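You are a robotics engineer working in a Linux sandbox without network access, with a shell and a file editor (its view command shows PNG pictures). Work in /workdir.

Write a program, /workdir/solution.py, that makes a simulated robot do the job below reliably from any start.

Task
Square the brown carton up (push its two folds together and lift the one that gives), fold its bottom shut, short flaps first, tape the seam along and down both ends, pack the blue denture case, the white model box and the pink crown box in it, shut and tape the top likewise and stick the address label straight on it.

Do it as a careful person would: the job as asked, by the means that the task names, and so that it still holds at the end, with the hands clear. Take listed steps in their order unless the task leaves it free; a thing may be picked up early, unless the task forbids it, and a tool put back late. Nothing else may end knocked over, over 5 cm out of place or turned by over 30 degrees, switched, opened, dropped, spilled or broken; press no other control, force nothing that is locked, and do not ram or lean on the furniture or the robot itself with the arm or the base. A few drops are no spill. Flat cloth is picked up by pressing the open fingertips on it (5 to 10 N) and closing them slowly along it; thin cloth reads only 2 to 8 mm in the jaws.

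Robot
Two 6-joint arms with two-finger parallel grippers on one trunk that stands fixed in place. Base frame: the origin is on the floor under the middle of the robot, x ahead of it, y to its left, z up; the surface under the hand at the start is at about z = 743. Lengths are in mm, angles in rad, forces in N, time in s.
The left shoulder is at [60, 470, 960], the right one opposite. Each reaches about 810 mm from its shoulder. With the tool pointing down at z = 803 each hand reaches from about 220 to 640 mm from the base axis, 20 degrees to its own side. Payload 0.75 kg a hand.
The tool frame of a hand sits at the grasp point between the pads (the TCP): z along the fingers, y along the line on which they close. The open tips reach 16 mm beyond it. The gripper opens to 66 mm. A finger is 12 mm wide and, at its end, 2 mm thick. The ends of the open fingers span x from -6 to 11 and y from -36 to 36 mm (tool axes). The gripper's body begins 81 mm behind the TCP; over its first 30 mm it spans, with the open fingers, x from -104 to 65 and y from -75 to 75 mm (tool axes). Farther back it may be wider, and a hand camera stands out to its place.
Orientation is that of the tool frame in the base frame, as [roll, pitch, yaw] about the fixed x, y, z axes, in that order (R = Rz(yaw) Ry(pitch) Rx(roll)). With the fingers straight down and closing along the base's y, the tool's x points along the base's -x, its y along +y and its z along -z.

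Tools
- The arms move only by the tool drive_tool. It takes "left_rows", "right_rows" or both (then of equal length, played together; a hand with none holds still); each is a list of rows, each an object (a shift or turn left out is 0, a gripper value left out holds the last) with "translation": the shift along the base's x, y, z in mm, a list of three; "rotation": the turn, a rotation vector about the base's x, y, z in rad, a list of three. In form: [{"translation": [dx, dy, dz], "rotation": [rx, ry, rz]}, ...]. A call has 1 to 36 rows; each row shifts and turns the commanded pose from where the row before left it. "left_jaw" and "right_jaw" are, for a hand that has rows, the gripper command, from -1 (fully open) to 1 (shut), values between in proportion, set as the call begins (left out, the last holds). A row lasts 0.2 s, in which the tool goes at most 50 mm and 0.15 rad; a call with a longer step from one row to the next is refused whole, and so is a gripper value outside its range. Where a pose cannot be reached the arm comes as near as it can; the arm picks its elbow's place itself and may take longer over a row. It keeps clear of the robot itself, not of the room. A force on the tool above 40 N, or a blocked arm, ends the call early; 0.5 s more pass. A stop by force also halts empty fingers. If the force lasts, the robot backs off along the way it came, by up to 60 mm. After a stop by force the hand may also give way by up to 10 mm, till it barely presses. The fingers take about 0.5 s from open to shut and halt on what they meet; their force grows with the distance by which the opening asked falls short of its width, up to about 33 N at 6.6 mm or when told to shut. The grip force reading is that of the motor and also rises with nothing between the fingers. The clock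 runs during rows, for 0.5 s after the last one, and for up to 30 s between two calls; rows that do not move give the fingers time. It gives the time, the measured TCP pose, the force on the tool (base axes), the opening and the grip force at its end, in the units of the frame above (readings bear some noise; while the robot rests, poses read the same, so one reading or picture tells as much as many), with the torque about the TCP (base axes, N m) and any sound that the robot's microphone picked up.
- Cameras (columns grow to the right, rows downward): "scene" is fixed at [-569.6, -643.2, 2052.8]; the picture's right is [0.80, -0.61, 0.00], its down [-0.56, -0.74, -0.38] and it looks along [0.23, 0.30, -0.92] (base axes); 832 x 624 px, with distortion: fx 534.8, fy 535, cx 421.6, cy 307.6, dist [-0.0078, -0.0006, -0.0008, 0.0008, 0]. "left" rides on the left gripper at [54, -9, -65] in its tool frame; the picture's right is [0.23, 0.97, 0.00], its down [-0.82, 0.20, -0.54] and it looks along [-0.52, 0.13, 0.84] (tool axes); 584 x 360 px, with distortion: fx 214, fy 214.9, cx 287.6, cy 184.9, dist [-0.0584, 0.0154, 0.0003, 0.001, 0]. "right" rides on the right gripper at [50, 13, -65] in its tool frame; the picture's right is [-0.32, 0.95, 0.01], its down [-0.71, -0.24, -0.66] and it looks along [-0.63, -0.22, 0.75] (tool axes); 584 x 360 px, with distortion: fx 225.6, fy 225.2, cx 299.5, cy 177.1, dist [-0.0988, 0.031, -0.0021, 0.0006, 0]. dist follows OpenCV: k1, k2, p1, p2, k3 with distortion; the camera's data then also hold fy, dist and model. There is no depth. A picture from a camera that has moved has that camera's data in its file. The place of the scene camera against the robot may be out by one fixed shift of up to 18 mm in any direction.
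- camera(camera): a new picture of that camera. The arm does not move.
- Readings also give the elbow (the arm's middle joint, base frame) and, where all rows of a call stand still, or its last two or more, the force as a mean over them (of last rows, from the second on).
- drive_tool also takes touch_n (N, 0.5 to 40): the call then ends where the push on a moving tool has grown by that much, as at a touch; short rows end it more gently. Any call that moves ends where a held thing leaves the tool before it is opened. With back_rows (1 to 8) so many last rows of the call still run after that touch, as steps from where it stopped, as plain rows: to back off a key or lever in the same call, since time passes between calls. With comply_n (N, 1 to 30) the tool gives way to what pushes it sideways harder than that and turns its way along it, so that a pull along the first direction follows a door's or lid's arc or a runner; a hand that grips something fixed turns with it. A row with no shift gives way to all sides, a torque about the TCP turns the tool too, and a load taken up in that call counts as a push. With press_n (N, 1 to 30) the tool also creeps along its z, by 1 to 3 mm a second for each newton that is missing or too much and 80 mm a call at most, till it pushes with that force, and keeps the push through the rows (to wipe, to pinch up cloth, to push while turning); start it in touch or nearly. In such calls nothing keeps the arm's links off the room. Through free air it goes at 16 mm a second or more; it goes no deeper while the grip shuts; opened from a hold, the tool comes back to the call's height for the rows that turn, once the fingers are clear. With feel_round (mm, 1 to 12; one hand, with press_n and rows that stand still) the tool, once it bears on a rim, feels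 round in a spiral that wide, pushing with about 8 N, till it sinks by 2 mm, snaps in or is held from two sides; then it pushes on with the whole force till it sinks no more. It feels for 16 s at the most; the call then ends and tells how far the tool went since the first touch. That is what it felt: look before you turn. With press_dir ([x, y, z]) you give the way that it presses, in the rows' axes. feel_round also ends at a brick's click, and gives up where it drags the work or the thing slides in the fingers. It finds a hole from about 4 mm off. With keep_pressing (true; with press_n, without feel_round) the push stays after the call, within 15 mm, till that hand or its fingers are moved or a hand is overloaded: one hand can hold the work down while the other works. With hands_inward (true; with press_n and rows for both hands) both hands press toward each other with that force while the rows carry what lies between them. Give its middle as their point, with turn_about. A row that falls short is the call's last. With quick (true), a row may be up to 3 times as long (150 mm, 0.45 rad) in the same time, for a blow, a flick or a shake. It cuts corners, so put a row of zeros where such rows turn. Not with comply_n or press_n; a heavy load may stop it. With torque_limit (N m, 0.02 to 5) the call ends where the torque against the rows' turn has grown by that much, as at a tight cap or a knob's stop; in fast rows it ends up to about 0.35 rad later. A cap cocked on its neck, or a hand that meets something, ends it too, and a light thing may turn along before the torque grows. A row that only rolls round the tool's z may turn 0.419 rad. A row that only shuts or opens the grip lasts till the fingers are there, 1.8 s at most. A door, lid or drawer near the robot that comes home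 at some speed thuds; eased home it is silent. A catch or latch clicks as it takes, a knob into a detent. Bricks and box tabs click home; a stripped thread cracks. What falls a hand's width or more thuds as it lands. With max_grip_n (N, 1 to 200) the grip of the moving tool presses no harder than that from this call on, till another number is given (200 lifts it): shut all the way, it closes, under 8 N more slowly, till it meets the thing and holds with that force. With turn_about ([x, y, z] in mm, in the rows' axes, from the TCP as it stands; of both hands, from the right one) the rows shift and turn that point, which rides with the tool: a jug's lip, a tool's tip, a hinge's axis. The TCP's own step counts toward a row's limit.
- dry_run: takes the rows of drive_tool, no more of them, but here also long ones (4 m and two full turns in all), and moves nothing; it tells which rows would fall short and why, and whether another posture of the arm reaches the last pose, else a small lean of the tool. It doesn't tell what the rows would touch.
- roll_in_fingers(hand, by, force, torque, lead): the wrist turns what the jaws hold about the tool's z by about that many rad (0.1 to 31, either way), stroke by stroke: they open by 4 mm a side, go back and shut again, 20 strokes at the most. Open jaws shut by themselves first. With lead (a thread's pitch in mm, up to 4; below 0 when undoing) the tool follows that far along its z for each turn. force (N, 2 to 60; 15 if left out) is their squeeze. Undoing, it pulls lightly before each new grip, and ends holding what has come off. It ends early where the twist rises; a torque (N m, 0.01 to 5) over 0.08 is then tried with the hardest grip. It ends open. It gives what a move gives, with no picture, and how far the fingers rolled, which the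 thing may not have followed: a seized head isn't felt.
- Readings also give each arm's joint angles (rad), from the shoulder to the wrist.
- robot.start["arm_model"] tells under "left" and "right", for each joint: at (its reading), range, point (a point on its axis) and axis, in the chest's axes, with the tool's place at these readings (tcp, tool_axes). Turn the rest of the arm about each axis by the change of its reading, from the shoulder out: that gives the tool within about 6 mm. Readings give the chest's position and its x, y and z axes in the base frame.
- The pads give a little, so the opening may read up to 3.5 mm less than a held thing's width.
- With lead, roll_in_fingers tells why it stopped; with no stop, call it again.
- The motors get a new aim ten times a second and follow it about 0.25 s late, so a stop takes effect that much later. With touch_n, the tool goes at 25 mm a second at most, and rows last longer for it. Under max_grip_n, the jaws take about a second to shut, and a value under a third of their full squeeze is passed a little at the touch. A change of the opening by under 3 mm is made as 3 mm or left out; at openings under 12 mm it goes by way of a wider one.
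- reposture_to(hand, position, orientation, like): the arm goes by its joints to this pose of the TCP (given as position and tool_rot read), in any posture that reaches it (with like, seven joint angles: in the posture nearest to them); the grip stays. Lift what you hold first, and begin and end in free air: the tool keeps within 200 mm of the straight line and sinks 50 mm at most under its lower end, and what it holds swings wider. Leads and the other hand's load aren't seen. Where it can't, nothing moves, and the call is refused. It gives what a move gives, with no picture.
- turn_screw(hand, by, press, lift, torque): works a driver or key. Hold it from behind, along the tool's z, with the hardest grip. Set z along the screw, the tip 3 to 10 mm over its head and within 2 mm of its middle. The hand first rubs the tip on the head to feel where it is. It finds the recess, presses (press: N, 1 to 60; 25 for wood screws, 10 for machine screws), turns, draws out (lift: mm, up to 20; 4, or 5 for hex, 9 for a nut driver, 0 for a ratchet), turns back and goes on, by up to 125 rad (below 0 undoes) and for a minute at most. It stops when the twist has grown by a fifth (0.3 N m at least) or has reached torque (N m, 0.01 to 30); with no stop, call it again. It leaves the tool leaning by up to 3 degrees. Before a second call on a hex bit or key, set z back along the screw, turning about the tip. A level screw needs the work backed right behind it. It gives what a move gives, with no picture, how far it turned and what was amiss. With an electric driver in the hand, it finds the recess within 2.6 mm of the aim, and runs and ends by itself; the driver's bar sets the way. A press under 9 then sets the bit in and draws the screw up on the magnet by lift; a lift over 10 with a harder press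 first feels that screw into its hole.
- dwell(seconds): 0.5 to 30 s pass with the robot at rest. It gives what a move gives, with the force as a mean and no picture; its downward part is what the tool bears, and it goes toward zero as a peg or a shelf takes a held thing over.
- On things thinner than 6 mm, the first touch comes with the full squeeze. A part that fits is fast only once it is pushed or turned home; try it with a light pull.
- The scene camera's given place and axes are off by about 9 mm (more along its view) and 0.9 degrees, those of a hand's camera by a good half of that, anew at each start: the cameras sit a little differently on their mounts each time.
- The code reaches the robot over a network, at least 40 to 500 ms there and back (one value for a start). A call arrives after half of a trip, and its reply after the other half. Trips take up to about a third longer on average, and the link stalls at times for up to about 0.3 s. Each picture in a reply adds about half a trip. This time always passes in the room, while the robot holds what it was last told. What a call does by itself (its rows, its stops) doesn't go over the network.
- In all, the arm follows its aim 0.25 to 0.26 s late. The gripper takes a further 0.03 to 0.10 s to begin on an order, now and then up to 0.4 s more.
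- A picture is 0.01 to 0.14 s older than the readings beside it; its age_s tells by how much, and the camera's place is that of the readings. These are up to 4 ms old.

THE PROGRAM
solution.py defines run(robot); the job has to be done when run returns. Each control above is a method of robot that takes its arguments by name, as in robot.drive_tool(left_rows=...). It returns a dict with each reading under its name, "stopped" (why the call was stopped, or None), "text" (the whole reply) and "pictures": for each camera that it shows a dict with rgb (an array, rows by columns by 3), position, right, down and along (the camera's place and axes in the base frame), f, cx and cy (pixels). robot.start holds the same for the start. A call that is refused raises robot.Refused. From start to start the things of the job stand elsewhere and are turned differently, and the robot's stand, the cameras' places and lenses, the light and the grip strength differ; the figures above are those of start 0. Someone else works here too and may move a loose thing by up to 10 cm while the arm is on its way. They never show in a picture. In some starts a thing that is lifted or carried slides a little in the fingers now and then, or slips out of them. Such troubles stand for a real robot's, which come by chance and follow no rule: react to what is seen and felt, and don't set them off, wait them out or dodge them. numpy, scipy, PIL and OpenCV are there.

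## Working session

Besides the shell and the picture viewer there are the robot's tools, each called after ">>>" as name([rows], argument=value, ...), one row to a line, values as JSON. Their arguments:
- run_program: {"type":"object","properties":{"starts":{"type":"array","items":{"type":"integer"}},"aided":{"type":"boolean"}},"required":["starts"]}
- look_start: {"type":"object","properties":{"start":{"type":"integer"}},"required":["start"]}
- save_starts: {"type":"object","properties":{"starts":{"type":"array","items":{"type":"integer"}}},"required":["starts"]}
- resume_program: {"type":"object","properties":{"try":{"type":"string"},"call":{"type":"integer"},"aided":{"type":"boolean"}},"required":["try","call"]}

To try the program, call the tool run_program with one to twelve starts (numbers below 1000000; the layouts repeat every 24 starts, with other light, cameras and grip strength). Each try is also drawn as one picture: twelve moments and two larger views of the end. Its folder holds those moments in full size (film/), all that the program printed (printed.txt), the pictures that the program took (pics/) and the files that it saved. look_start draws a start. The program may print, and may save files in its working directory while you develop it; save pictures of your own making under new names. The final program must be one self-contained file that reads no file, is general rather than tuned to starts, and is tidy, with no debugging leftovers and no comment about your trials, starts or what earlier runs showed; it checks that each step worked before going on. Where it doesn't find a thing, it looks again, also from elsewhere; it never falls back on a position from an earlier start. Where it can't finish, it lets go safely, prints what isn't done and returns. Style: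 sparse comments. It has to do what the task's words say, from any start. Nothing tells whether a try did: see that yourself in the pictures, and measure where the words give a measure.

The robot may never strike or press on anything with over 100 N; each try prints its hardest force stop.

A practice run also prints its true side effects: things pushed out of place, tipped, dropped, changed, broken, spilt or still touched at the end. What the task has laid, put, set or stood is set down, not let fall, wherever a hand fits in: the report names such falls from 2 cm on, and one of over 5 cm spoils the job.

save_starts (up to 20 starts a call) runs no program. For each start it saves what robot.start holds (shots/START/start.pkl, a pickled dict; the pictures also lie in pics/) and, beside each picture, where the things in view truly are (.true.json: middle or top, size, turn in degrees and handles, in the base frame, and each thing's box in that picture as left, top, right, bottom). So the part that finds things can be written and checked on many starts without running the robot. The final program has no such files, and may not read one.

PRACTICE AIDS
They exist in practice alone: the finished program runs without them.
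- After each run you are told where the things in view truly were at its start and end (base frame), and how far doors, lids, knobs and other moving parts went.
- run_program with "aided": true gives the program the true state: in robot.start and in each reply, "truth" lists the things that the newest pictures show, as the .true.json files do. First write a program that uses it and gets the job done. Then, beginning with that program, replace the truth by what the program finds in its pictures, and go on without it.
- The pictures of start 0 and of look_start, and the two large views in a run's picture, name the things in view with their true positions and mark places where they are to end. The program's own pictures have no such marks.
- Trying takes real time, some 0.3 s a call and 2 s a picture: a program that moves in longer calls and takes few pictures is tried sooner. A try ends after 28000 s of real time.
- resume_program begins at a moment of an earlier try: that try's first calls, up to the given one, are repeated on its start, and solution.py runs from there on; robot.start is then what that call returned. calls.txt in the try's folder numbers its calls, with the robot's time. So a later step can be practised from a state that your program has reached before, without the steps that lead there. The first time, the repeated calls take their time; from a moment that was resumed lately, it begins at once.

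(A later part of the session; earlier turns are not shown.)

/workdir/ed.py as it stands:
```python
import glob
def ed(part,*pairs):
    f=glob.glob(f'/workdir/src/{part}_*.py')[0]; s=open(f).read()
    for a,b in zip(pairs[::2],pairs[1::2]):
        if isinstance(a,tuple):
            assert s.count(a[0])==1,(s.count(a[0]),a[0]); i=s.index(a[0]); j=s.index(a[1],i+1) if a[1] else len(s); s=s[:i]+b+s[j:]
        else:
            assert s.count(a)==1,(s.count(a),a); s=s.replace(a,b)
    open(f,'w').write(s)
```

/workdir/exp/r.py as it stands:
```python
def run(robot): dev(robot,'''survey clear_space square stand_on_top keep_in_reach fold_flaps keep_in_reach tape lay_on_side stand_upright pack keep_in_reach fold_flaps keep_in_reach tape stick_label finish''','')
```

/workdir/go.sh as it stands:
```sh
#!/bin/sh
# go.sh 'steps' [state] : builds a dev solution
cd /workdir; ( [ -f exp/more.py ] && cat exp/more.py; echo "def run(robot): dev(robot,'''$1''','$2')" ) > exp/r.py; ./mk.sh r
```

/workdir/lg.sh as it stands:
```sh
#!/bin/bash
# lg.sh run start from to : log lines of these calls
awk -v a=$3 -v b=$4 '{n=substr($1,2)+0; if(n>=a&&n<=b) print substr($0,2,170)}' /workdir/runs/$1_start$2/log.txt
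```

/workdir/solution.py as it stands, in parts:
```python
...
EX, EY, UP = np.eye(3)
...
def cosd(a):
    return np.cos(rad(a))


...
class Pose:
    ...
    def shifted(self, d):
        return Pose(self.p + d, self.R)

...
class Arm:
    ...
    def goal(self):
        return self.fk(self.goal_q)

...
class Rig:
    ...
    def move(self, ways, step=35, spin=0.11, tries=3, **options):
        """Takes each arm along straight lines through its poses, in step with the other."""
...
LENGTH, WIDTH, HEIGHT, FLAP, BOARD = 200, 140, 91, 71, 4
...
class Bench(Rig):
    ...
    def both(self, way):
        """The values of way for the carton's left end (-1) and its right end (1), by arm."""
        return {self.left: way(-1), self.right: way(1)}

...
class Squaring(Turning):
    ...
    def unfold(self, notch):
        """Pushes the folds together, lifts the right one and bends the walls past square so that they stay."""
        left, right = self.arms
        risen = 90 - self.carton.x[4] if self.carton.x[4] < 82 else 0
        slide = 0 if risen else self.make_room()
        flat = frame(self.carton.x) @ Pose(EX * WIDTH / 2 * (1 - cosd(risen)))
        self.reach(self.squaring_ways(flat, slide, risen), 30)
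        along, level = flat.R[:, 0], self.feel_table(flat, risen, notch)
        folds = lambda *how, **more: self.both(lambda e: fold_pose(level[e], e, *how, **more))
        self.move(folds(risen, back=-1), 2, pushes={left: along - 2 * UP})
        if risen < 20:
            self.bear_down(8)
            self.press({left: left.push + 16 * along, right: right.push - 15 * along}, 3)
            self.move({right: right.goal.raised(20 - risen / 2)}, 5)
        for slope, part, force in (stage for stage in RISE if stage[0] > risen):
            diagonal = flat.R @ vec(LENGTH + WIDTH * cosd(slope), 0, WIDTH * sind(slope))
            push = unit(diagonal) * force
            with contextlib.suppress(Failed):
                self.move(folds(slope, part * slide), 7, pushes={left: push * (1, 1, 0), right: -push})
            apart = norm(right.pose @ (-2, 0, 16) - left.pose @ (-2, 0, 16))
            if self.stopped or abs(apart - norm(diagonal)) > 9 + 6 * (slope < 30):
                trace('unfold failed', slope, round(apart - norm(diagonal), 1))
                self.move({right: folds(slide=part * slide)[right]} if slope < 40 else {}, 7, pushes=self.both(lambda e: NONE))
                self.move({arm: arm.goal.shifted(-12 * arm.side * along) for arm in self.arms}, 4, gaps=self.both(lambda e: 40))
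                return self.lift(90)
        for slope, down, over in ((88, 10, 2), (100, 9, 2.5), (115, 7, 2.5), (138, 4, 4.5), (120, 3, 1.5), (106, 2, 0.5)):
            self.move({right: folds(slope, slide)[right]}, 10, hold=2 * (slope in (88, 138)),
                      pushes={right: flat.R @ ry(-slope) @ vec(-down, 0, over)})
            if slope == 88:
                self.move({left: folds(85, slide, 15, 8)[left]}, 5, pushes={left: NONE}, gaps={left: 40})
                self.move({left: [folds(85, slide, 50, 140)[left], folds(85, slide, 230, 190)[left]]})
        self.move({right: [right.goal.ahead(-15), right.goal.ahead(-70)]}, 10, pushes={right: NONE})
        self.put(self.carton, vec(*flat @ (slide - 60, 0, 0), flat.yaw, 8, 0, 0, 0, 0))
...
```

```bash
cd /workdir && export OMP_NUM_THREADS=1 && python3 t19.py 092 | cut -c1-200; cat t19.py | head -60
```

```text
import glob,re,sys,collections
rel=collections.defaultdict(lambda:[0,0]); ab=collections.defaultdict(lambda:[0,0]); LF=[]
for f in sorted(sum((glob.glob(f'runs/{p}_*/log.txt') for p in sys.argv[1:]),[])):
    ls=[l for l in open(f) if 'unfold' in l or 'set_at_folds' in l]
    P=lambda l:{a:(eval(t),eval(g),eval(F)) for a,t,g,F in re.findall(r'([LR]) tip (\S+) lag (\S+) push \S+ F (\S+)',l)}
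    for i,l in enumerate(ls):
        if l.count('push 0,0,-4')==2: touch=P(l)
        if 'push 17,' in l and len(ls)>i+4:
            b=P(l); bad='failed' in ls[i+3]+ls[i+4]; LF.append(max(round(sum(v*v for v in P(k)['L'][2])**.5) for k in ls[i+2:i+7] if 'L' in P(k)))
            if b['L'][0][2]-touch['L'][0][2]>2: print('left high',f[5:-8],bad); continue
            rel[b['R'][0][2]-touch['R'][0][2]][bad]+=1; ab[b['R'][0][2]][bad]+=1
print('rel',sorted(rel.items())); print('abs',sorted(ab.items())); print('left force in rise',sorted(LF)[-12:])Traceback (most recent call last):
  File "/workdir/t19.py", line 10, in <module>
    if b['L'][0][2]-touch['L'][0][2]>2: print('left high',f[5:-8],bad); continue
                    ^^^^^
NameError: name 'touch' is not defined
```

```bash
cd /workdir && ./lg.sh 092 111 140 162 | cut -c1-230; ./lg.sh 092 46 150 168 | cut -c1-230
```

```text
140 feel_table:1508 L tip -180,-1,17 lag -1,1,-0 push 0,0,0 F 2,-0,4 w30 R tip 181,-2,21 lag -0,2,1 push 0,0,0 F -1,0,2 w30
141 feel_table:1509 L tip -180,0,17 lag -1,-0,1 push 0,0,0 F 2,0,1 w30 R tip 182,-0,21 lag -1,0,1 push 0,0,0 F 1,-7,2 w30
142 feel_table:1509 R tip 180,1,22 lag 1,-1,1 push 0,0,0 F -2,6,-4 w30
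143 feel_table:1509 R tip 182,0,22 lag -0,-0,1 push 0,0,0 F -0,7,-5 w30
144 feel_table:1510 L tip -183,-0,5 lag 2,0,-3 push 0,0,-4 F -10,-6,19 w30 R tip 182,-4,2 lag -0,4,-1 push 0,0,-4 F 2,-9,12 w30
145 feel_table:1514 L tip -184,-1,6 lag 3,1,-0 push 0,0,-4 F 0,-1,-1 w30 R tip 182,-2,5 lag -1,2,0 push 0,0,0 F 0,-1,-4 w30
146 feel_table:1515 R tip 181,1,7 lag -0,-1,-1 push 0,0,0 F 0,1,-5 w30
147 feel_table:1515 R tip 180,3,7 lag 1,-3,-1 push 0,0,0 F -0,-2,3 w30
148 feel_table:1515 R tip 181,1,7 lag 1,-1,-1 push 0,0,0 F -0,-3,2 w30
149 unfold:1527 L tip -175,2,5 lag 1,-2,0 push 1,0,-2 F -8,-3,5 w30 R tip 175,-1,6 lag -2,1,0 push 0,0,0 F 3,-5,2 w30
150 unfold:1530 L tip -175,-0,5 lag 2,0,0 push 17,0,-2 F -20,0,-1 w30 R tip 174,0,6 lag -1,-0,-0 push -15,0,0 F 21,-5,2 w30
151 unfold:1531 R tip 172,3,28 lag 1,-3,-3 push -15,0,0 F 19,5,-3 w30
152 unfold:1536 L tip -175,-1,5 lag 0,1,0 push 13,0,0 F -9,2,-3 w30 R tip 162,1,60 lag 0,-0,-2 push -13,-0,-2 F 18,-1,1 w30
153 unfold:1536 L tip -164,1,5 lag 4,-1,1 push 9,-0,0 F -20,-2,4 w30 R tip 158,-1,85 lag 4,1,-2 push -9,0,-2 F 9,-2,0 w30
154 unfold:1536 L tip -138,1,7 lag 3,-1,1 push 7,0,0 F -14,-3,3 w30 R tip 158,-1,112 lag 6,1,-4 push -7,-0,-2 F 7,-1,2 w30
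155 unfold:1536 L tip -101,1,11 lag 1,-1,0 push 4,0,0 F -10,-2,4 w30 R tip 161,-1,131 lag 7,2,-3 push -4,-0,-2 F 4,-2,1 w30
156 unfold:1536 L tip -52,1,14 lag -1,-1,-2 push 3,-0,0 F -7,-1,4 w30 R tip 163,-2,142 lag 3,2,-2 push -3,0,-2 F 1,-2,-3 w30
156 > unfold failed 85 -10.5
157 unfold:1540 L tip -52,1,13 lag -1,-1,-2 push 0,0,0 F 1,-1,2 w30 R tip 168,-0,143 lag -2,0,-2 push 0,0,0 F 1,-3,-2 w30
158 unfold:1541 L tip -65,0,10 lag -0,-0,1 push 0,0,0 F 6,3,-6 w40 R tip 180,-1,141 lag -1,1,-0 push 0,0,0 F -1,7,-1 w40
159 unfold:1542 L tip -66,0,100 lag 1,-0,2 push 0,0,0 F 3,1,-6 w40 R tip 180,-0,229 lag -2,0,2 push 0,0,0 F 0,-1,-5 w40
160 look:1264 L tip -122,-32,257 lag -0,-2,-2 push 0,0,0 F -2,0,-4 w66
161 look:1264 R tip 78,-106,249 lag 0,-0,0 push 0,0,0 F -3,6,1 w66
150 unfold:1524 L tip -181,-0,71 lag -1,0,-0 push 0,0,0 F 1,1,4 w30
151 unfold:1524 R tip 180,-1,76 lag 1,1,0 push 0,0,0 F -2,1,3 w30
152 feel_table:1508 L tip -181,-1,17 lag -0,1,0 push 0,0,0 F 1,0,3 w30 R tip 181,-2,23 lag 1,2,-1 push 0,0,0 F -2,1,3 w30
153 feel_table:1509 R tip 182,0,21 lag -0,-0,1 push 0,0,0 F 3,-5,2 w30
154 feel_table:1510 L tip -183,-3,6 lag 1,3,-3 push 0,0,-4 F -7,-9,18 w28 R tip 184,0,2 lag -2,-0,-1 push 0,0,-4 F 8,-10,18 w29
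155 feel_table:1514 L tip -183,-3,6 lag 2,3,-0 push 0,0,-4 F -1,-2,4 w29 R tip 183,2,5 lag -2,-2,1 push 0,0,0 F 1,-2,-4 w30
156 feel_table:1515 R tip 180,0,6 lag 1,-0,-0 push 0,0,0 F -3,5,-4 w30
157 feel_table:1515 R tip 180,-0,6 lag 1,0,-0 push 0,0,0 F -3,5,-4 w30
158 feel_table:1515 R tip 181,-0,6 lag 0,0,-0 push 0,0,0 F -5,5,-4 w30
159 unfold:1527 L tip -174,2,9 lag 0,-2,-3 push 1,0,-2 F -8,-8,11 w30 R tip 176,2,5 lag -2,-2,1 push 0,0,0 F 4,-5,3 w30
160 unfold:1529 L tip -173,2,9 lag 0,-2,-3 push 1,0,-5 F -4,1,13 w30
161 unfold:1529 L tip -173,2,9 lag 0,-2,-3 push 1,0,-8 F -2,2,14 w30
162 unfold:1530 L tip -168,1,12 lag -5,-1,-6 push 17,-0,-8 F -18,4,8 w30 R tip 175,-0,4 lag -2,0,2 push -15,0,0 F 20,-1,-2 w30
163 unfold:1531 R tip 175,-2,22 lag -1,2,3 push -15,0,0 F 17,4,-6 w30
164 unfold:1536 L tip -156,-4,18 lag -18,4,-13 push 13,-0,0 F -7,0,4 w30 R tip 155,-8,56 lag 7,8,2 push -13,0,-2 F 11,-1,-5 w30
164 > unfold failed 24 -28.0
165 unfold:1540 L tip -163,-2,14 lag -11,2,-8 push 0,0,0 F 4,-2,12 w30 R tip 173,-1,5 lag 1,1,1 push 0,0,0 F -1,1,3 w30
166 unfold:1541 L tip -177,2,14 lag -9,-2,-9 push 0,0,0 F 6,5,3 w40 R tip 185,1,5 lag 1,-1,1 push 0,0,0 F -4,5,-4 w40
167 unfold:1542 L tip -187,2,95 lag 1,-2,0 push 0,0,0 F -0,-0,-5 w40 R tip 185,0,95 lag 2,-0,1 push 0,0,0 F 0,-1,-4 w40
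168 look:1264 L tip -109,-72,249 lag 1,-3,1 push 0,0,0 F 0,1,-4 w66
```

```bash
cd /workdir && grep -E 'feel_table:151[04]|unfold:15(27|29|30|31|36)|failed' runs/092_start46/log.txt | cut -c1-170 | sed -n 10,60p
```

```text
#191 feel_table:1510 L tip -184,-0,6 lag 3,0,-3 push 0,0,-4 F -9,-8,19 w31 R tip 184,-3,3 lag -3,2,-2 push 0,0,-4 F 9,-9,20 w28
#192 feel_table:1514 L tip -184,-1,6 lag 3,1,-0 push 0,0,-4 F -2,-0,2 w30 R tip 182,1,5 lag -1,-1,-0 push 0,0,0 F 0,-1,-5 w30
#196 unfold:1527 L tip -174,3,9 lag 1,-3,-3 push 1,-0,-2 F -7,-8,9 w30 R tip 175,-1,4 lag -2,1,2 push 0,0,0 F 6,-6,2 w30
#197 unfold:1529 L tip -174,3,9 lag 1,-3,-3 push 1,-0,-5 F -3,-1,12 w30
#198 unfold:1529 L tip -174,3,9 lag 1,-3,-3 push 1,-0,-8 F -1,3,15 w30
#199 unfold:1530 L tip -172,2,11 lag -2,-2,-5 push 17,0,-8 F -22,1,8 w30 R tip 175,-1,3 lag -1,1,2 push -15,-0,0 F 22,1,-4 w30
#200 unfold:1531 R tip 174,-3,22 lag -0,3,4 push -15,-0,0 F 18,4,-5 w30
#201 unfold:1536 L tip -158,-1,17 lag -16,1,-11 push 13,0,0 F -9,-1,5 w30 R tip 157,-9,55 lag 5,9,3 push -13,-0,-2 F 14,-0,-5 w30
#201 > unfold failed 24 -23.8
#228 feel_table:1510 L tip -183,-1,6 lag 2,1,-3 push 0,0,-4 F -6,-8,17 w28 R tip 184,0,2 lag -2,-0,-1 push 0,0,-4 F 7,-7,15 w29
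#229 feel_table:1514 L tip -183,-3,6 lag 2,2,-0 push 0,0,-4 F 1,2,-1 w30 R tip 182,2,8 lag -1,-2,-1 push 0,0,0 F -0,1,-4 w30
#233 unfold:1527 L tip -174,3,9 lag 0,-3,-4 push 1,0,-2 F -6,-6,8 w30 R tip 175,1,7 lag -2,-1,-0 push 0,0,0 F 5,-4,2 w30
#234 unfold:1529 L tip -174,3,9 lag 0,-3,-3 push 1,0,-6 F -2,-2,11 w30
#235 unfold:1529 L tip -173,3,9 lag 0,-3,-3 push 1,0,-8 F -1,1,14 w30
#236 unfold:1530 L tip -171,2,11 lag -3,-2,-5 push 17,-0,-8 F -21,1,9 w30 R tip 174,-1,6 lag -1,1,0 push -15,0,0 F 21,-1,-3 w30
#237 unfold:1531 R tip 173,-2,23 lag -0,2,3 push -15,0,0 F 16,7,-6 w30
#238 unfold:1536 L tip -154,-3,18 lag -20,3,-12 push 13,-0,0 F -6,2,5 w30 R tip 156,-9,56 lag 6,9,2 push -13,0,-2 F 12,0,-4 w30
#238 > unfold failed 24 -28.7
#262 feel_table:1510 L tip -182,-1,6 lag 1,1,-3 push 0,0,-4 F -6,-11,17 w29 R tip 184,-3,2 lag -2,3,-1 push 0,0,-4 F 9,-8,17 w29
#263 feel_table:1514 L tip -183,-1,6 lag 1,1,-0 push 0,0,-4 F 2,2,1 w29 R tip 181,1,5 lag 0,-1,1 push 0,0,0 F -0,-2,-3 w30
#267 unfold:1527 L tip -174,2,9 lag 0,-2,-4 push 1,-0,-2 F -6,-8,7 w30 R tip 175,0,6 lag -2,-0,0 push 0,0,0 F 5,-4,2 w30
#268 unfold:1529 L tip -173,2,9 lag 0,-2,-3 push 1,-0,-6 F -2,-0,12 w30
#269 unfold:1529 L tip -173,2,9 lag 0,-2,-3 push 1,-0,-8 F -1,0,13 w30
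#270 unfold:1530 L tip -170,2,11 lag -3,-2,-5 push 17,-0,-8 F -21,-0,8 w30 R tip 175,-1,5 lag -1,1,1 push -15,-0,0 F 20,2,-3 w30
#271 unfold:1531 R tip 174,-3,22 lag -1,3,3 push -15,-0,0 F 17,4,-6 w30
#272 unfold:1536 L tip -153,-3,18 lag -21,3,-13 push 13,0,0 F -8,2,6 w30 R tip 155,-10,56 lag 7,10,2 push -13,-0,-2 F 11,-1,-5 w30
#272 > unfold failed 24 -30.6
#300 feel_table:1510 L tip -182,-1,6 lag 0,1,-4 push 0,0,-4 F -6,-8,15 w31 R tip 184,-1,2 lag -3,1,-1 push 0,0,-4 F 7,-8,16 w29
#301 feel_table:1514 L tip -182,-1,6 lag 0,1,-0 push 0,0,-4 F 2,-2,-2 w30 R tip 182,2,4 lag -1,-2,0 push 0,0,0 F 1,-1,-4 w30
#305 unfold:1527 L tip -174,0,7 lag 1,-0,-1 push 1,0,-2 F -5,-6,3 w30 R tip 175,2,4 lag -2,-2,-0 push 0,0,0 F 6,-5,2 w30
#306 unfold:1529 L tip -174,1,7 lag 1,-1,-1 push 1,0,-3 F -4,-4,4 w30
#307 unfold:1530 L tip -174,0,7 lag 0,-0,-1 push 17,0,-3 F -22,1,-0 w30 R tip 175,-0,4 lag -2,0,1 push -15,0,0 F 21,2,-3 w30
#308 unfold:1531 R tip 173,-0,24 lag 0,0,1 push -15,0,0 F 16,5,-5 w30
#309 unfold:1536 L tip -173,0,7 lag -1,-0,-1 push 13,-0,0 F -12,8,-2 w30 R tip 164,-2,56 lag -2,2,1 push -13,0,-2 F 19,-0,-1 w30
#310 unfold:1536 L tip -163,0,7 lag 4,-0,0 push 9,0,0 F -17,-6,3 w30 R tip 160,-1,84 lag 2,1,-2 push -9,-0,-2 F 11,-1,-1 w30
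#311 unfold:1536 L tip -137,0,8 lag 2,-0,1 push 7,-0,0 F -12,-6,3 w30 R tip 159,-2,112 lag 5,2,-5 push -7,0,-2 F 8,-2,2 w30
#312 unfold:1536 L tip -102,1,11 lag 2,-1,0 push 4,0,0 F -9,-5,3 w30 R tip 163,-2,130 lag 4,2,-4 push -4,-0,-2 F 5,-1,-1 w30
#313 unfold:1536 L tip -55,2,12 lag 1,-2,-0 push 3,-0,0 F -8,-4,3 w30 R tip 164,-1,143 lag 3,1,-3 push -3,0,-2 F 3,-1,-0 w30
```

```bash
cd /workdir && grep -c 'unfold failed' runs/0[89]*_start*/log.txt | grep -v ':0'; grep -n -A14 'def bear_down' src/*.py; grep -n -A12 'def press' src/*.py; grep -n -A12 'def tip_at' src/*.py;  grep -n -A8 'def inward' src/*.py
```

```text
runs/080_start10/log.txt:1
runs/080_start20/log.txt:4
runs/080_start23/log.txt:1
runs/082_start28/log.txt:2
runs/082_start36/log.txt:2
runs/082_start46/log.txt:6
runs/082_start47/log.txt:2
runs/083_start46/log.txt:2
runs/083_start50/log.txt:1
runs/083_start69/log.txt:2
runs/089_start46/log.txt:2
runs/089_start47/log.txt:1
runs/089_start74/log.txt:1
runs/089_start75/log.txt:1
runs/092_start101/log.txt:1
runs/092_start111/log.txt:1
runs/092_start113/log.txt:1
runs/092_start115/log.txt:1
runs/092_start119/log.txt:1
runs/092_start46/log.txt:4
src/b_arm.py:371:    def bear_down(self, most):
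src/b_arm.py-372-        """Presses harder until the hands are down at their goals."""
src/b_arm.py-373-        for _ in range(3):
src/b_arm.py-374-            high = [arm for arm in self.arms if arm.lag[2] < -1 and arm.push[2] > -most]
src/b_arm.py-375-            if high and not self.stopped:
src/b_arm.py-376-                self.press({arm: vec(*arm.push[:2], max(arm.push[2] + arm.lag[2] / arm.spring(arm.goal_q, UP)[2], -most))
src/b_arm.py-377-                            for arm in high}, 1)
src/b_arm.py-378-
src/b_arm.py-379-
src/b_arm.py:368:    def press(self, pushes, hold=2):
src/b_arm.py-369-        return self.play({}, pushes=pushes, hold=hold)
src/b_arm.py-370-
src/b_arm.py-371-    def bear_down(self, most):
src/b_arm.py-372-        """Presses harder until the hands are down at their goals."""
src/b_arm.py-373-        for _ in range(3):
src/b_arm.py-374-            high = [arm for arm in self.arms if arm.lag[2] < -1 and arm.push[2] > -most]
src/b_arm.py-375-            if high and not self.stopped:
src/b_arm.py-376-                self.press({arm: vec(*arm.push[:2], max(arm.push[2] + arm.lag[2] / arm.spring(arm.goal_q, UP)[2], -most))
src/b_arm.py-377-                            for arm in high}, 1)
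src/b_arm.py-378-
src/b_arm.py-379-
src/a_geom.py:215:def tip_at(point, R, across=2.5):
src/a_geom.py-216-    return Pose(np.asarray(point, float) - R @ vec(across, 0, 16), R)
src/a_geom.py-217-
src/a_geom.py-218-
src/g_turn.py:3:def inward(end, tilt, swing=0):
src/g_turn.py-4-    """A tool that comes from one end of the carton and, if swung, from the robot's side."""
src/g_turn.py-5-    return pointing(tilt, 90 + end * (90 - swing))
src/g_turn.py-6-
src/g_turn.py-7-
src/g_turn.py-8-def clamp_pose(middle, end, grip, out=0, steeper=0):
src/g_turn.py-9-    """Both fingertips against an end wall. They bear a load only if they meet it nearly head-on."""
src/g_turn.py-10-    y, z, roll, tilt = grip
src/g_turn.py-11-    return middle @ tip_at((end * (105 + out), y, z), rx(roll) @ inward(end, 90 - tilt - steeper), 3)
```

```bash
cd /workdir && export OMP_NUM_THREADS=1 && python3 - <<'EOF'
from ed import ed
ed('h',
"pushes={left: along - 2 * UP})", "pushes={left: along - 5 * UP})",
"> 9 + 6 * (slope < 30):", "> (10 if 30 < slope < 60 else 16):",
"""                self.move({arm: arm.goal.shifted(-12 * arm.side * along) for arm in self.arms}, 4, gaps=self.both(lambda e: 40))
""",
"""                sag = WIDTH * max(cosd(40) - cosd(slope), 0)
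                self.move({left: left.goal.shifted(-12 * along), right: right.goal.shifted((12 + sag) * along)}, 4 + sag / 8,
                          gaps=self.both(lambda e: 40))
""")
EOF
sed -i "s/if 'unfold' in l or 'set_at_folds' in l/if 'unfold' in l or 'feel_table' in l/" t19.py; python3 t19.py 092
./go.sh "$(cat ALL) finish" && python3 dry.py 'survey clear_space square' 3 | tail -3; ./mk.sh; wc solution.py; cat mk.sh
```

```text
left high 092_start46 True
left high 092_start46 True
left high 092_start46 True
left high 092_start46 True
rel [(1, [1, 0]), (2, [4, 0]), (3, [3, 0]), (4, [4, 0])]
abs [(3, [1, 0]), (4, [4, 0]), (6, [3, 0]), (7, [4, 0])]
left force in rise [18, 18, 18, 20, 20, 20, 22, 22, 23, 23, 25, 25]
  2384  14612 120658 solution.py
#!/bin/sh
# mk.sh [exp]: builds solution.py from src/[a-y]_*.py (final: trace lines stripped; else + dev harness and an experiment)
cd /workdir
if [ -n "$1" ]; then cat src/[a-y]_*.py src/z_dev.py exp/$1.py > solution.py
else python3 - <<'P'
import glob,re
s='\n\n\n'.join(open(f).read().strip('\n') for f in sorted(glob.glob('src/[a-y]_*.py')))+'\n'
open('solution.py','w').write(re.sub(r'(?m)^ *trace\(.*\n','',s))
P
fi
python3 -m py_compile solution.pyTraceback (most recent call last):
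  File "/workdir/dry.py", line 33, in <module>
    for step in sys.argv[1].split(): eval('job.'+step+'()'*('(' not in step))
                                     ~~~~^^^^^^^^^^^^^^^^^^^^^^^^^^^^^^^^^^^^
  File "<string>", line 1, in <module>
  File "/workdir/src/f_bench.py", line 71, in survey
    views = [View(self, arm, self.robot.start['pictures'][arm.name]) for arm in self.arms]
                             ^^^^^^^^^^^^^^^^
AttributeError: type object 'Fake' has no attribute 'start'
```

```bash
cd /workdir && export OMP_NUM_THREADS=1 && python3 dry.py 'clear_space square' 3 | tail -3; ./go.sh "survey clear_space square stand_on_top"; tail -5 solution.py
```

```text
3 sim 81s calls 37 pics 6 cpu 1.7
    t = spy.now.get('red tape gun') if 'spy' in globals() else None
    if not t: return ''
    c, h = job.right.pose.inv() @ vec(*t['centre']), job.right.pose.inv() @ vec(*t['handles'][0]); d = c - h
    return 'true swing %.0f pry %.0f h %s' % (deg(np.arctan2(d[2], -d[0])), deg(np.arcsin(d[1] / norm(d)) - np.arctan2(17, 93)), h.round())
def run(robot): dev(robot,'''survey clear_space square stand_on_top''','')
```

>>> run_program(starts=[46,101,111,113,115,119,47,74,75,69,28,36], aided=true)

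```text
start 46: the program ran to its end; ended at 401 s after 211 calls; force stops 0; side effects: none; picture: runs/093_start46/film.png
truly, at the start (base frame, mm): brown carton middle [425.0, 26.0, 732.0], turned -72.0 degrees; blue denture case middle [333.0, 254.0, 749.0], turned -98.0 degrees; brown carton inside top [387.0, 14.0, 804.0], turned -72.0 degrees; white model box middle [421.0, 238.0, 752.0], turned 172.0 degrees; pink crown box middle [562.0, 271.0, 742.0], turned 80.0 degrees; address label middle [691.0, 229.0, 805.0], turned -100.0 degrees; brown carton left bottom flap middle [342.0, 31.0, 738.0], turned to 0.0 degrees (shut 90.0, open 0.0); brown carton front bottom flap middle [347.0, 1.0, 732.0], turned to 0.0 degrees (shut 90.0, open 0.0); brown carton back bottom flap middle [391.0, -132.0, 741.0], turned to 0.0 degrees (shut 90.0, open 0.0); brown carton left wall middle [415.0, 55.0, 738.0], turned to 2.0 degrees (shut 90.0, open 0.0); brown carton back wall middle [468.0, -107.0, 741.0], turned to 178.0 degrees (shut 90.0, open 0.0); brown carton left top flap middle [489.0, 79.0, 738.0], turned to 0.0 degrees (shut 90.0, open 0.0); brown carton front top flap middle [502.0, 51.0, 732.0], turned to 0.0 degrees (shut 90.0, open 0.0); brass thumb nut middle [565.0, 537.0, 856.0], turned -107.0 degrees; new pink lower denture middle [504.0, 436.0, 741.0], turned -91.0 degrees; brown carton back top flap middle [545.0, -82.0, 741.0], turned to 0.0 degrees (shut 90.0, open 0.0)
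truly, at the end (base frame, mm): brown carton middle [310.0, -116.0, 847.0], turned -81.0 degrees; blue denture case middle [333.0, 254.0, 749.0], turned -98.0 degrees; brown carton inside top [381.0, -105.0, 886.0], turned -81.0 degrees; white model box middle [421.0, 238.0, 752.0], turned 172.0 degrees; pink crown box middle [562.0, 271.0, 742.0], turned 80.0 degrees; address label middle [691.0, 229.0, 805.0], turned -100.0 degrees; brown carton left bottom flap middle [365.0, -3.0, 924.0], turned to 0.0 degrees (shut 90.0, open 0.0); brown carton front bottom flap middle [310.0, -116.0, 928.0], turned to 0.0 degrees (shut 90.0, open 0.0); brown carton right bottom flap middle [397.0, -204.0, 924.0], turned to -0.0 degrees (shut 90.0, open 0.0); brown carton left wall middle [365.0, -3.0, 847.0], turned to 91.0 degrees (shut 90.0, open 0.0); brown carton back bottom flap middle [452.0, -91.0, 928.0], turned to 0.0 degrees (shut 90.0, open 0.0); brown carton right wall middle [397.0, -204.0, 847.0], turned to 91.0 degrees (shut 90.0, open 0.0); brown carton back wall middle [452.0, -91.0, 847.0], turned to 89.0 degrees (shut 90.0, open 0.0); brown carton left top flap middle [365.0, -3.0, 769.0], turned to 0.0 degrees (shut 90.0, open 0.0); brown carton front top flap middle [310.0, -116.0, 765.0], turned to 0.1 degrees (shut 90.0, open 0.0); brown carton right top flap middle [397.0, -204.0, 769.0], turned to -0.0 degrees (shut 90.0, open 0.0)
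truly, parts that move: brown carton left bottom flap turns from 90 (shut) to 0 (open) degrees: 0 at the start, 0 to 0 on the way, 0 at the end; brown carton front bottom flap turns from 90 (shut) to 0 (open) degrees: 0 at the start, 0 to 0 on the way, 0 at the end; brown carton back bottom flap turns from 90 (shut) to 0 (open) degrees: 0 at the start, 0 to 0 on the way, 0 at the end; brown carton left wall turns from 90 (shut) to 0 (open) degrees: 2 at the start, 2 to 135 on the way, 91 at the end; brown carton back wall turns from 90 (shut) to 0 (open) degrees: 178 at the start, 45 to 178 on the way, 89 at the end; brown carton left top flap turns from 90 (shut) to 0 (open) degrees: 0 at the start, 0 to 0 on the way, 0 at the end; brown carton front top flap turns from 90 (shut) to 0 (open) degrees: 0 at the start, 0 to 0.1 on the way, 0.1 at the end; brown carton back top flap turns from 90 (shut) to 0 (open) degrees: 0 at the start, 0 to 0.6 on the way, 0.6 at the end

start 101: the program ran to its end; ended at 376 s after 201 calls; force stops 0; side effects: none; picture: runs/093_start101/film.png
truly, at the start (base frame, mm): brown carton middle [443.0, -34.0, 748.0], turned -87.0 degrees; blue denture case middle [515.0, 136.0, 766.0], turned -106.0 degrees; brown carton inside top [403.0, -36.0, 819.0], turned -87.0 degrees; white model box middle [395.0, 172.0, 771.0], turned -88.0 degrees; pink crown box middle [593.0, 104.0, 759.0], turned -155.0 degrees; address label middle [688.0, 146.0, 821.0], turned -74.0 degrees; brown carton back bottom flap middle [368.0, -178.0, 757.0], turned to 0.0 degrees (shut 90.0, open 0.0); brown carton right bottom flap middle [374.0, -208.0, 750.0], turned to -0.0 degrees (shut 90.0, open 0.0); brown carton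 front bottom flap middle [362.0, -38.0, 748.0], turned to 0.0 degrees (shut 90.0, open 0.0); brown carton back wall middle [450.0, -174.0, 757.0], turned to 178.0 degrees (shut 90.0, open 0.0); brown carton left bottom flap middle [364.0, -8.0, 754.0], turned to 0.0 degrees (shut 90.0, open 0.0); brown carton right wall middle [451.0, -204.0, 750.0], turned to 2.0 degrees (shut 90.0, open 0.0); brown carton left wall middle [441.0, -4.0, 754.0], turned to 2.0 degrees (shut 90.0, open 0.0); brown carton back top flap middle [531.0, -170.0, 757.0], turned to 0.0 degrees (shut 90.0, open 0.0); brown carton right top flap middle [529.0, -200.0, 750.0], turned to -0.0 degrees (shut 90.0, open 0.0); new pink lower denture middle [555.0, 370.0, 756.0], turned -56.0 degrees
truly, at the end (base frame, mm): brown carton middle [368.0, -147.0, 862.0], turned -82.0 degrees; blue denture case middle [515.0, 136.0, 766.0], turned -106.0 degrees; brown carton inside top [439.0, -136.0, 902.0], turned -82.0 degrees; white model box middle [395.0, 172.0, 771.0], turned -88.0 degrees; pink crown box middle [593.0, 104.0, 759.0], turned -155.0 degrees; address label middle [688.0, 146.0, 821.0], turned -74.0 degrees; brown carton left bottom flap middle [425.0, -38.0, 940.0], turned to 0.0 degrees (shut 90.0, open 0.0); brown carton front bottom flap middle [368.0, -147.0, 944.0], turned to 0.0 degrees (shut 90.0, open 0.0); brown carton right bottom flap middle [454.0, -240.0, 940.0], turned to -0.0 degrees (shut 90.0, open 0.0); brown carton left wall middle [425.0, -38.0, 862.0], turned to 87.6 degrees (shut 90.0, open 0.0); brown carton back bottom flap middle [511.0, -131.0, 944.0], turned to 0.0 degrees (shut 90.0, open 0.0); brown carton right wall middle [455.0, -240.0, 862.0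], turned to 87.6 degrees (shut 90.0, open 0.0); brown carton back wall middle [511.0, -131.0, 862.0], turned to 92.4 degrees (shut 90.0, open 0.0); brown carton left top flap middle [425.0, -38.0, 785.0], turned to 0.0 degrees (shut 90.0, open 0.0); brown carton front top flap middle [369.0, -147.0, 781.0], turned to 0.8 degrees (shut 90.0, open 0.0); brown carton right top flap middle [454.0, -240.0, 785.0], turned to -0.0 degrees (shut 90.0, open 0.0)
truly, parts that move: brown carton back bottom flap turns from 90 (shut) to 0 (open) degrees: 0 at the start, 0 to 0 on the way, 0 at the end; brown carton right bottom flap turns from 90 (shut) to 0 (open) degrees: -0 at the start, -0 to -0 on the way, -0 at the end; brown carton front bottom flap turns from 90 (shut) to 0 (open) degrees: 0 at the start, 0 to 0 on the way, 0 at the end; brown carton back wall turns from 90 (shut) to 0 (open) degrees: 178 at the start, 45 to 178 on the way, 92.4 at the end; brown carton left bottom flap turns from 90 (shut) to 0 (open) degrees: 0 at the start, 0 to 0 on the way, 0 at the end; brown carton right wall turns from 90 (shut) to 0 (open) degrees: 2 at the start, 2 to 135 on the way, 87.6 at the end; brown carton left wall turns from 90 (shut) to 0 (open) degrees: 2 at the start, 2 to 135 on the way, 87.6 at the end; brown carton back top flap turns from 90 (shut) to 0 (open) degrees: 0 at the start, 0 to 0.1 on the way, 0.1 at the end

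start 111: the program ran to its end; ended at 379 s after 200 calls; force stops 0; side effects: none; picture: runs/093_start111/film.png
truly, at the start (base frame, mm): blue denture case middle [344.0, 216.0, 749.0], turned -64.0 degrees; brown carton inside top [336.0, -3.0, 804.0], turned -69.0 degrees; white model box middle [245.0, 269.0, 753.0], turned 13.0 degrees; pink crown box middle [466.0, 278.0, 743.0], turned -89.0 degrees; address label middle [588.0, 300.0, 805.0], turned -80.0 degrees; brass thumb nut middle [425.0, 576.0, 843.0], turned -84.0 degrees; new pink lower denture middle [378.0, 449.0, 740.0], turned -129.0 degrees; articulator top plate middle [388.0, 621.0, 839.0], turned -84.0 degrees; blue upper cast middle [367.0, 619.0, 821.0], turned -84.0 degrees; pink upper denture middle [362.0, 618.0, 796.0], turned -84.0 degrees; brown carton left bottom flap middle [290.0, 12.0, 738.0], turned to 0.0 degrees (shut 90.0, open 0.0); cracked brown lower denture middle [362.0, 618.0, 778.0], turned -84.0 degrees; brass thumb nut middle [415.0, 673.0, 843.0], turned -84.0 degrees; brown carton front bottom flap middle [297.0, -18.0, 732.0], turned to 0.0 degrees (shut 90.0, open 0.0); brown carton left wall middle [362.0, 40.0, 738.0], turned to 2.0 degrees (shut 90.0, open 0.0); articulator frame middle [378.0, 620.0, 789.0], turned -84.0 degrees
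truly, at the end (base frame, mm): brown carton middle [307.0, -111.0, 847.0], turned -79.0 degrees; brown carton inside top [377.0, -97.0, 886.0], turned -79.0 degrees; white model box middle [245.0, 269.0, 753.0], turned 13.0 degrees; pink crown box middle [466.0, 278.0, 743.0], turned -89.0 degrees; address label middle [588.0, 300.0, 805.0], turned -80.0 degrees; brown carton left bottom flap middle [358.0, 1.0, 924.0], turned to 0.0 degrees (shut 90.0, open 0.0); brown carton front bottom flap middle [307.0, -111.0, 928.0], turned to 0.0 degrees (shut 90.0, open 0.0); brown carton right bottom flap middle [397.0, -198.0, 924.0], turned to -0.0 degrees (shut 90.0, open 0.0); brown carton left wall middle [358.0, 1.0, 847.0], turned to 89.0 degrees (shut 90.0, open 0.0); brown carton back bottom flap middle [448.0, -86.0, 928.0], turned to 0.0 degrees (shut 90.0, open 0.0); brown carton right wall middle [397.0, -198.0, 847.0], turned to 89.0 degrees (shut 90.0, open 0.0); brown carton back wall middle [448.0, -86.0, 847.0], turned to 91.0 degrees (shut 90.0, open 0.0); brown carton left top flap middle [358.0, 1.0, 769.0], turned to 0.0 degrees (shut 90.0, open 0.0); brown carton front top flap middle [307.0, -111.0, 765.0], turned to 0.1 degrees (shut 90.0, open 0.0); brown carton right top flap middle [397.0, -198.0, 769.0], turned to 0.1 degrees (shut 90.0, open 0.0); brown carton back top flap middle [447.0, -86.0, 765.0], turned to 1.0 degrees (shut 90.0, open 0.0)
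truly, parts that move: brown carton left bottom flap turns from 90 (shut) to 0 (open) degrees: 0 at the start, 0 to 0 on the way, 0 at the end; brown carton front bottom flap turns from 90 (shut) to 0 (open) degrees: 0 at the start, 0 to 0 on the way, 0 at the end; brown carton left wall turns from 90 (shut) to 0 (open) degrees: 2 at the start, 2 to 135 on the way, 89 at the end; brown carton left top flap turns from 90 (shut) to 0 (open) degrees: 0 at the start, 0 to 0 on the way, 0 at the end; brown carton front top flap turns from 90 (shut) to 0 (open) degrees: 0 at the start, 0 to 0.1 on the way, 0.1 at the end; brown carton back bottom flap turns from 90 (shut) to 0 (open) degrees: 0 at the start, 0 to 0 on the way, 0 at the end; brown carton back wall turns from 90 (shut) to 0 (open) degrees: 178 at the start, 45 to 178 on the way, 91 at the end; brown carton back top flap turns from 90 (shut) to 0 (open) degrees: 0 at the start, 0 to 1 on the way, 1 at the end

start 113: the program ran to its end; ended at 484 s after 268 calls; force stops 1, the hardest at 40 N; side effects: none; picture: runs/093_start113/film.png
truly, at the start (base frame, mm): brown carton middle [456.0, -133.0, 736.0], turned -96.0 degrees; blue denture case middle [456.0, 142.0, 754.0], turned 13.0 degrees; brown carton inside top [417.0, -129.0, 807.0], turned -96.0 degrees; white model box middle [323.0, 106.0, 757.0], turned 2.0 degrees; pink crown box middle [459.0, 41.0, 746.0], turned -126.0 degrees; address label middle [571.0, 59.0, 809.0], turned -74.0 degrees; brown carton back top flap middle [522.0, -281.0, 744.0], turned to 0.0 degrees (shut 90.0, open 0.0); brown carton back wall middle [441.0, -272.0, 744.0], turned to 178.0 degrees (shut 90.0, open 0.0); red tape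 gun middle [481.0, -434.0, 763.0], turned -36.0 degrees; brown carton back bottom flap middle [360.0, -263.0, 744.0], turned to 0.0 degrees (shut 90.0, open 0.0); brown carton right bottom flap middle [361.0, -294.0, 738.0], turned to -0.0 degrees (shut 90.0, open 0.0); brown carton front top flap middle [537.0, -141.0, 736.0], turned to 0.0 degrees (shut 90.0, open 0.0); brown carton left top flap middle [536.0, -111.0, 742.0], turned to 0.0 degrees (shut 90.0, open 0.0); brown carton left wall middle [459.0, -103.0, 742.0], turned to 2.0 degrees (shut 90.0, open 0.0); brown carton front bottom flap middle [375.0, -124.0, 736.0], turned to 0.0 degrees (shut 90.0, open 0.0); brown carton left bottom flap middle [382.0, -95.0, 742.0], turned to 0.0 degrees (shut 90.0, open 0.0)
truly, at the end (base frame, mm): brown carton middle [306.0, -147.0, 850.0], turned -80.0 degrees; blue denture case middle [456.0, 142.0, 754.0], turned 13.0 degrees; brown carton inside top [376.0, -135.0, 890.0], turned -80.0 degrees; white model box middle [323.0, 106.0, 757.0], turned 2.0 degrees; pink crown box middle [457.0, 48.0, 746.0], turned -129.0 degrees; address label middle [571.0, 59.0, 809.0], turned -74.0 degrees; brown carton left bottom flap middle [360.0, -39.0, 928.0], turned to 0.2 degrees (shut 90.0, open 0.0); brown carton front bottom flap middle [306.0, -147.0, 932.0], turned to 0.0 degrees (shut 90.0, open 0.0); brown carton right bottom flap middle [394.0, -240.0, 928.0], turned to -0.3 degrees (shut 90.0, open 0.0); brown carton left wall middle [360.0, -39.0, 850.0], turned to 86.9 degrees (shut 90.0, open 0.0); brown carton back bottom flap middle [448.0, -131.0, 932.0], turned to 0.8 degrees (shut 90.0, open 0.0); brown carton right wall middle [394.0, -239.0, 850.0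], turned to 86.9 degrees (shut 90.0, open 0.0); brown carton back wall middle [448.0, -130.0, 850.0], turned to 93.1 degrees (shut 90.0, open 0.0); brown carton left top flap middle [360.0, -39.0, 773.0], turned to 0.2 degrees (shut 90.0, open 0.0); brown carton front top flap middle [306.0, -147.0, 769.0], turned to 0.1 degrees (shut 90.0, open 0.0); brown carton right top flap middle [394.0, -239.0, 773.0], turned to -0.0 degrees (shut 90.0, open 0.0)
truly, parts that move: brown carton back top flap turns from 90 (shut) to 0 (open) degrees: 0 at the start, 0 to 0.4 on the way, 0.4 at the end; brown carton back wall turns from 90 (shut) to 0 (open) degrees: 178 at the start, 45 to 178 on the way, 93.1 at the end; brown carton back bottom flap turns from 90 (shut) to 0 (open) degrees: 0 at the start, 0 to 0.8 on the way, 0.8 at the end; brown carton right bottom flap turns from 90 (shut) to 0 (open) degrees: -0 at the start, -0.3 to 0.1 on the way, -0.3 at the end; brown carton front top flap turns from 90 (shut) to 0 (open) degrees: 0 at the start, 0 to 0.1 on the way, 0.1 at the end; brown carton left top flap turns from 90 (shut) to 0 (open) degrees: 0 at the start, 0 to 0.2 on the way, 0.2 at the end; brown carton left wall turns from 90 (shut) to 0 (open) degrees: 2 at the start, 2 to 135 on the way, 86.9 at the end; brown carton front bottom flap turns from 90 (shut) to 0 (open) degrees: 0 at the start, 0 to 0.2 on the way, 0 at the end

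start 115: the program ran to its end; ended at 484 s after 266 calls; force stops 0; side effects: none; picture: runs/093_start115/film.png
truly, at the start (base frame, mm): brown carton middle [418.0, -67.0, 744.0], turned -51.0 degrees; blue denture case middle [302.0, 126.0, 762.0], turned 101.0 degrees; brown carton inside top [387.0, -92.0, 816.0], turned -51.0 degrees; white model box middle [392.0, 160.0, 766.0], turned -10.0 degrees; pink crown box middle [489.0, 236.0, 755.0], turned 5.0 degrees; address label middle [649.0, 194.0, 818.0], turned -55.0 degrees; brown carton left bottom flap middle [339.0, -92.0, 750.0], turned to 0.0 degrees (shut 90.0, open 0.0); brown carton front bottom flap middle [355.0, -118.0, 744.0], turned to 0.0 degrees (shut 90.0, open 0.0); brown carton left wall middle [399.0, -43.0, 750.0], turned to 2.0 degrees (shut 90.0, open 0.0); brown carton left top flap middle [459.0, 5.0, 750.0], turned to 0.0 degrees (shut 90.0, open 0.0); brown carton back bottom flap middle [443.0, -227.0, 753.0], turned to 0.0 degrees (shut 90.0, open 0.0); brown carton front top flap middle [481.0, -16.0, 744.0], turned to 0.0 degrees (shut 90.0, open 0.0); new pink lower denture middle [396.0, 347.0, 752.0], turned -132.0 degrees; brown carton back wall middle [506.0, -176.0, 753.0], turned to 178.0 degrees (shut 90.0, open 0.0); brass thumb nut middle [455.0, 489.0, 861.0], turned -72.0 degrees; brown carton back top flap middle [569.0, -124.0, 753.0], turned to 0.0 degrees (shut 90.0, open 0.0)
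truly, at the end (base frame, mm): brown carton middle [333.0, -149.0, 859.0], turned -82.0 degrees; blue denture case middle [302.0, 126.0, 762.0], turned 101.0 degrees; brown carton inside top [404.0, -138.0, 898.0], turned -82.0 degrees; white model box middle [392.0, 160.0, 766.0], turned -10.0 degrees; address label middle [649.0, 194.0, 818.0], turned -55.0 degrees; brown carton left bottom flap middle [389.0, -40.0, 936.0], turned to 0.1 degrees (shut 90.0, open 0.0); brown carton front bottom flap middle [333.0, -149.0, 940.0], turned to 0.1 degrees (shut 90.0, open 0.0); brown carton right bottom flap middle [419.0, -242.0, 936.0], turned to -0.0 degrees (shut 90.0, open 0.0); brown carton left wall middle [389.0, -40.0, 859.0], turned to 87.6 degrees (shut 90.0, open 0.0); brown carton back bottom flap middle [475.0, -133.0, 940.0], turned to 0.2 degrees (shut 90.0, open 0.0); brown carton right wall middle [419.0, -242.0, 859.0], turned to 87.6 degrees (shut 90.0, open 0.0); brown carton back wall middle [475.0, -133.0, 859.0], turned to 92.4 degrees (shut 90.0, open 0.0); brown carton left top flap middle [389.0, -40.0, 781.0], turned to 0.1 degrees (shut 90.0, open 0.0); brown carton front top flap middle [333.0, -149.0, 778.0], turned to 0.3 degrees (shut 90.0, open 0.0); brown carton right top flap middle [419.0, -242.0, 781.0], turned to -0.1 degrees (shut 90.0, open 0.0); brown carton back top flap middle [475.0, -133.0, 778.0], turned to 0.2 degrees (shut 90.0, open 0.0)
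truly, parts that move: brown carton left bottom flap turns from 90 (shut) to 0 (open) degrees: 0 at the start, 0 to 0.1 on the way, 0.1 at the end; brown carton front bottom flap turns from 90 (shut) to 0 (open) degrees: 0 at the start, 0 to 0.2 on the way, 0.1 at the end; brown carton left wall turns from 90 (shut) to 0 (open) degrees: 2 at the start, 2 to 135 on the way, 87.6 at the end; brown carton left top flap turns from 90 (shut) to 0 (open) degrees: 0 at the start, 0 to 0.1 on the way, 0.1 at the end; brown carton back bottom flap turns from 90 (shut) to 0 (open) degrees: 0 at the start, 0 to 0.2 on the way, 0.2 at the end; brown carton front top flap turns from 90 (shut) to 0 (open) degrees: 0 at the start, 0 to 0.4 on the way, 0.3 at the end; brown carton back wall turns from 90 (shut) to 0 (open) degrees: 178 at the start, 45 to 178 on the way, 92.4 at the end; brown carton back top flap turns from 90 (shut) to 0 (open) degrees: 0 at the start, 0 to 0.2 on the way, 0.2 at the end

start 119: the program ran to its end; ended at 430 s after 203 calls; force stops 0; side effects: none; picture: runs/093_start119/film.png
truly, at the start (base frame, mm): brown carton middle [443.0, -69.0, 736.0], turned -93.0 degrees; blue denture case middle [424.0, 166.0, 755.0], turned 91.0 degrees; brown carton inside top [403.0, -67.0, 808.0], turned -93.0 degrees; white model box middle [335.0, 161.0, 757.0], turned -89.0 degrees; pink crown box middle [551.0, 151.0, 747.0], turned -74.0 degrees; address label middle [633.0, 153.0, 810.0], turned -87.0 degrees; brown carton front bottom flap middle [362.0, -64.0, 736.0], turned to 0.0 degrees (shut 90.0, open 0.0); brown carton left bottom flap middle [367.0, -35.0, 743.0], turned to 0.0 degrees (shut 90.0, open 0.0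); brown carton back bottom flap middle [353.0, -204.0, 745.0], turned to 0.0 degrees (shut 90.0, open 0.0); brown carton right bottom flap middle [356.0, -234.0, 739.0], turned to -0.0 degrees (shut 90.0, open 0.0); brown carton left wall middle [445.0, -39.0, 743.0], turned to 2.0 degrees (shut 90.0, open 0.0); brown carton back wall middle [435.0, -209.0, 745.0], turned to 178.0 degrees (shut 90.0, open 0.0); brown carton right wall middle [433.0, -239.0, 739.0], turned to 2.0 degrees (shut 90.0, open 0.0); brown carton left top flap middle [522.0, -44.0, 743.0], turned to 0.0 degrees (shut 90.0, open 0.0); brown carton front top flap middle [524.0, -74.0, 736.0], turned to 0.0 degrees (shut 90.0, open 0.0); brown carton back top flap middle [516.0, -214.0, 745.0], turned to 0.0 degrees (shut 90.0, open 0.0)
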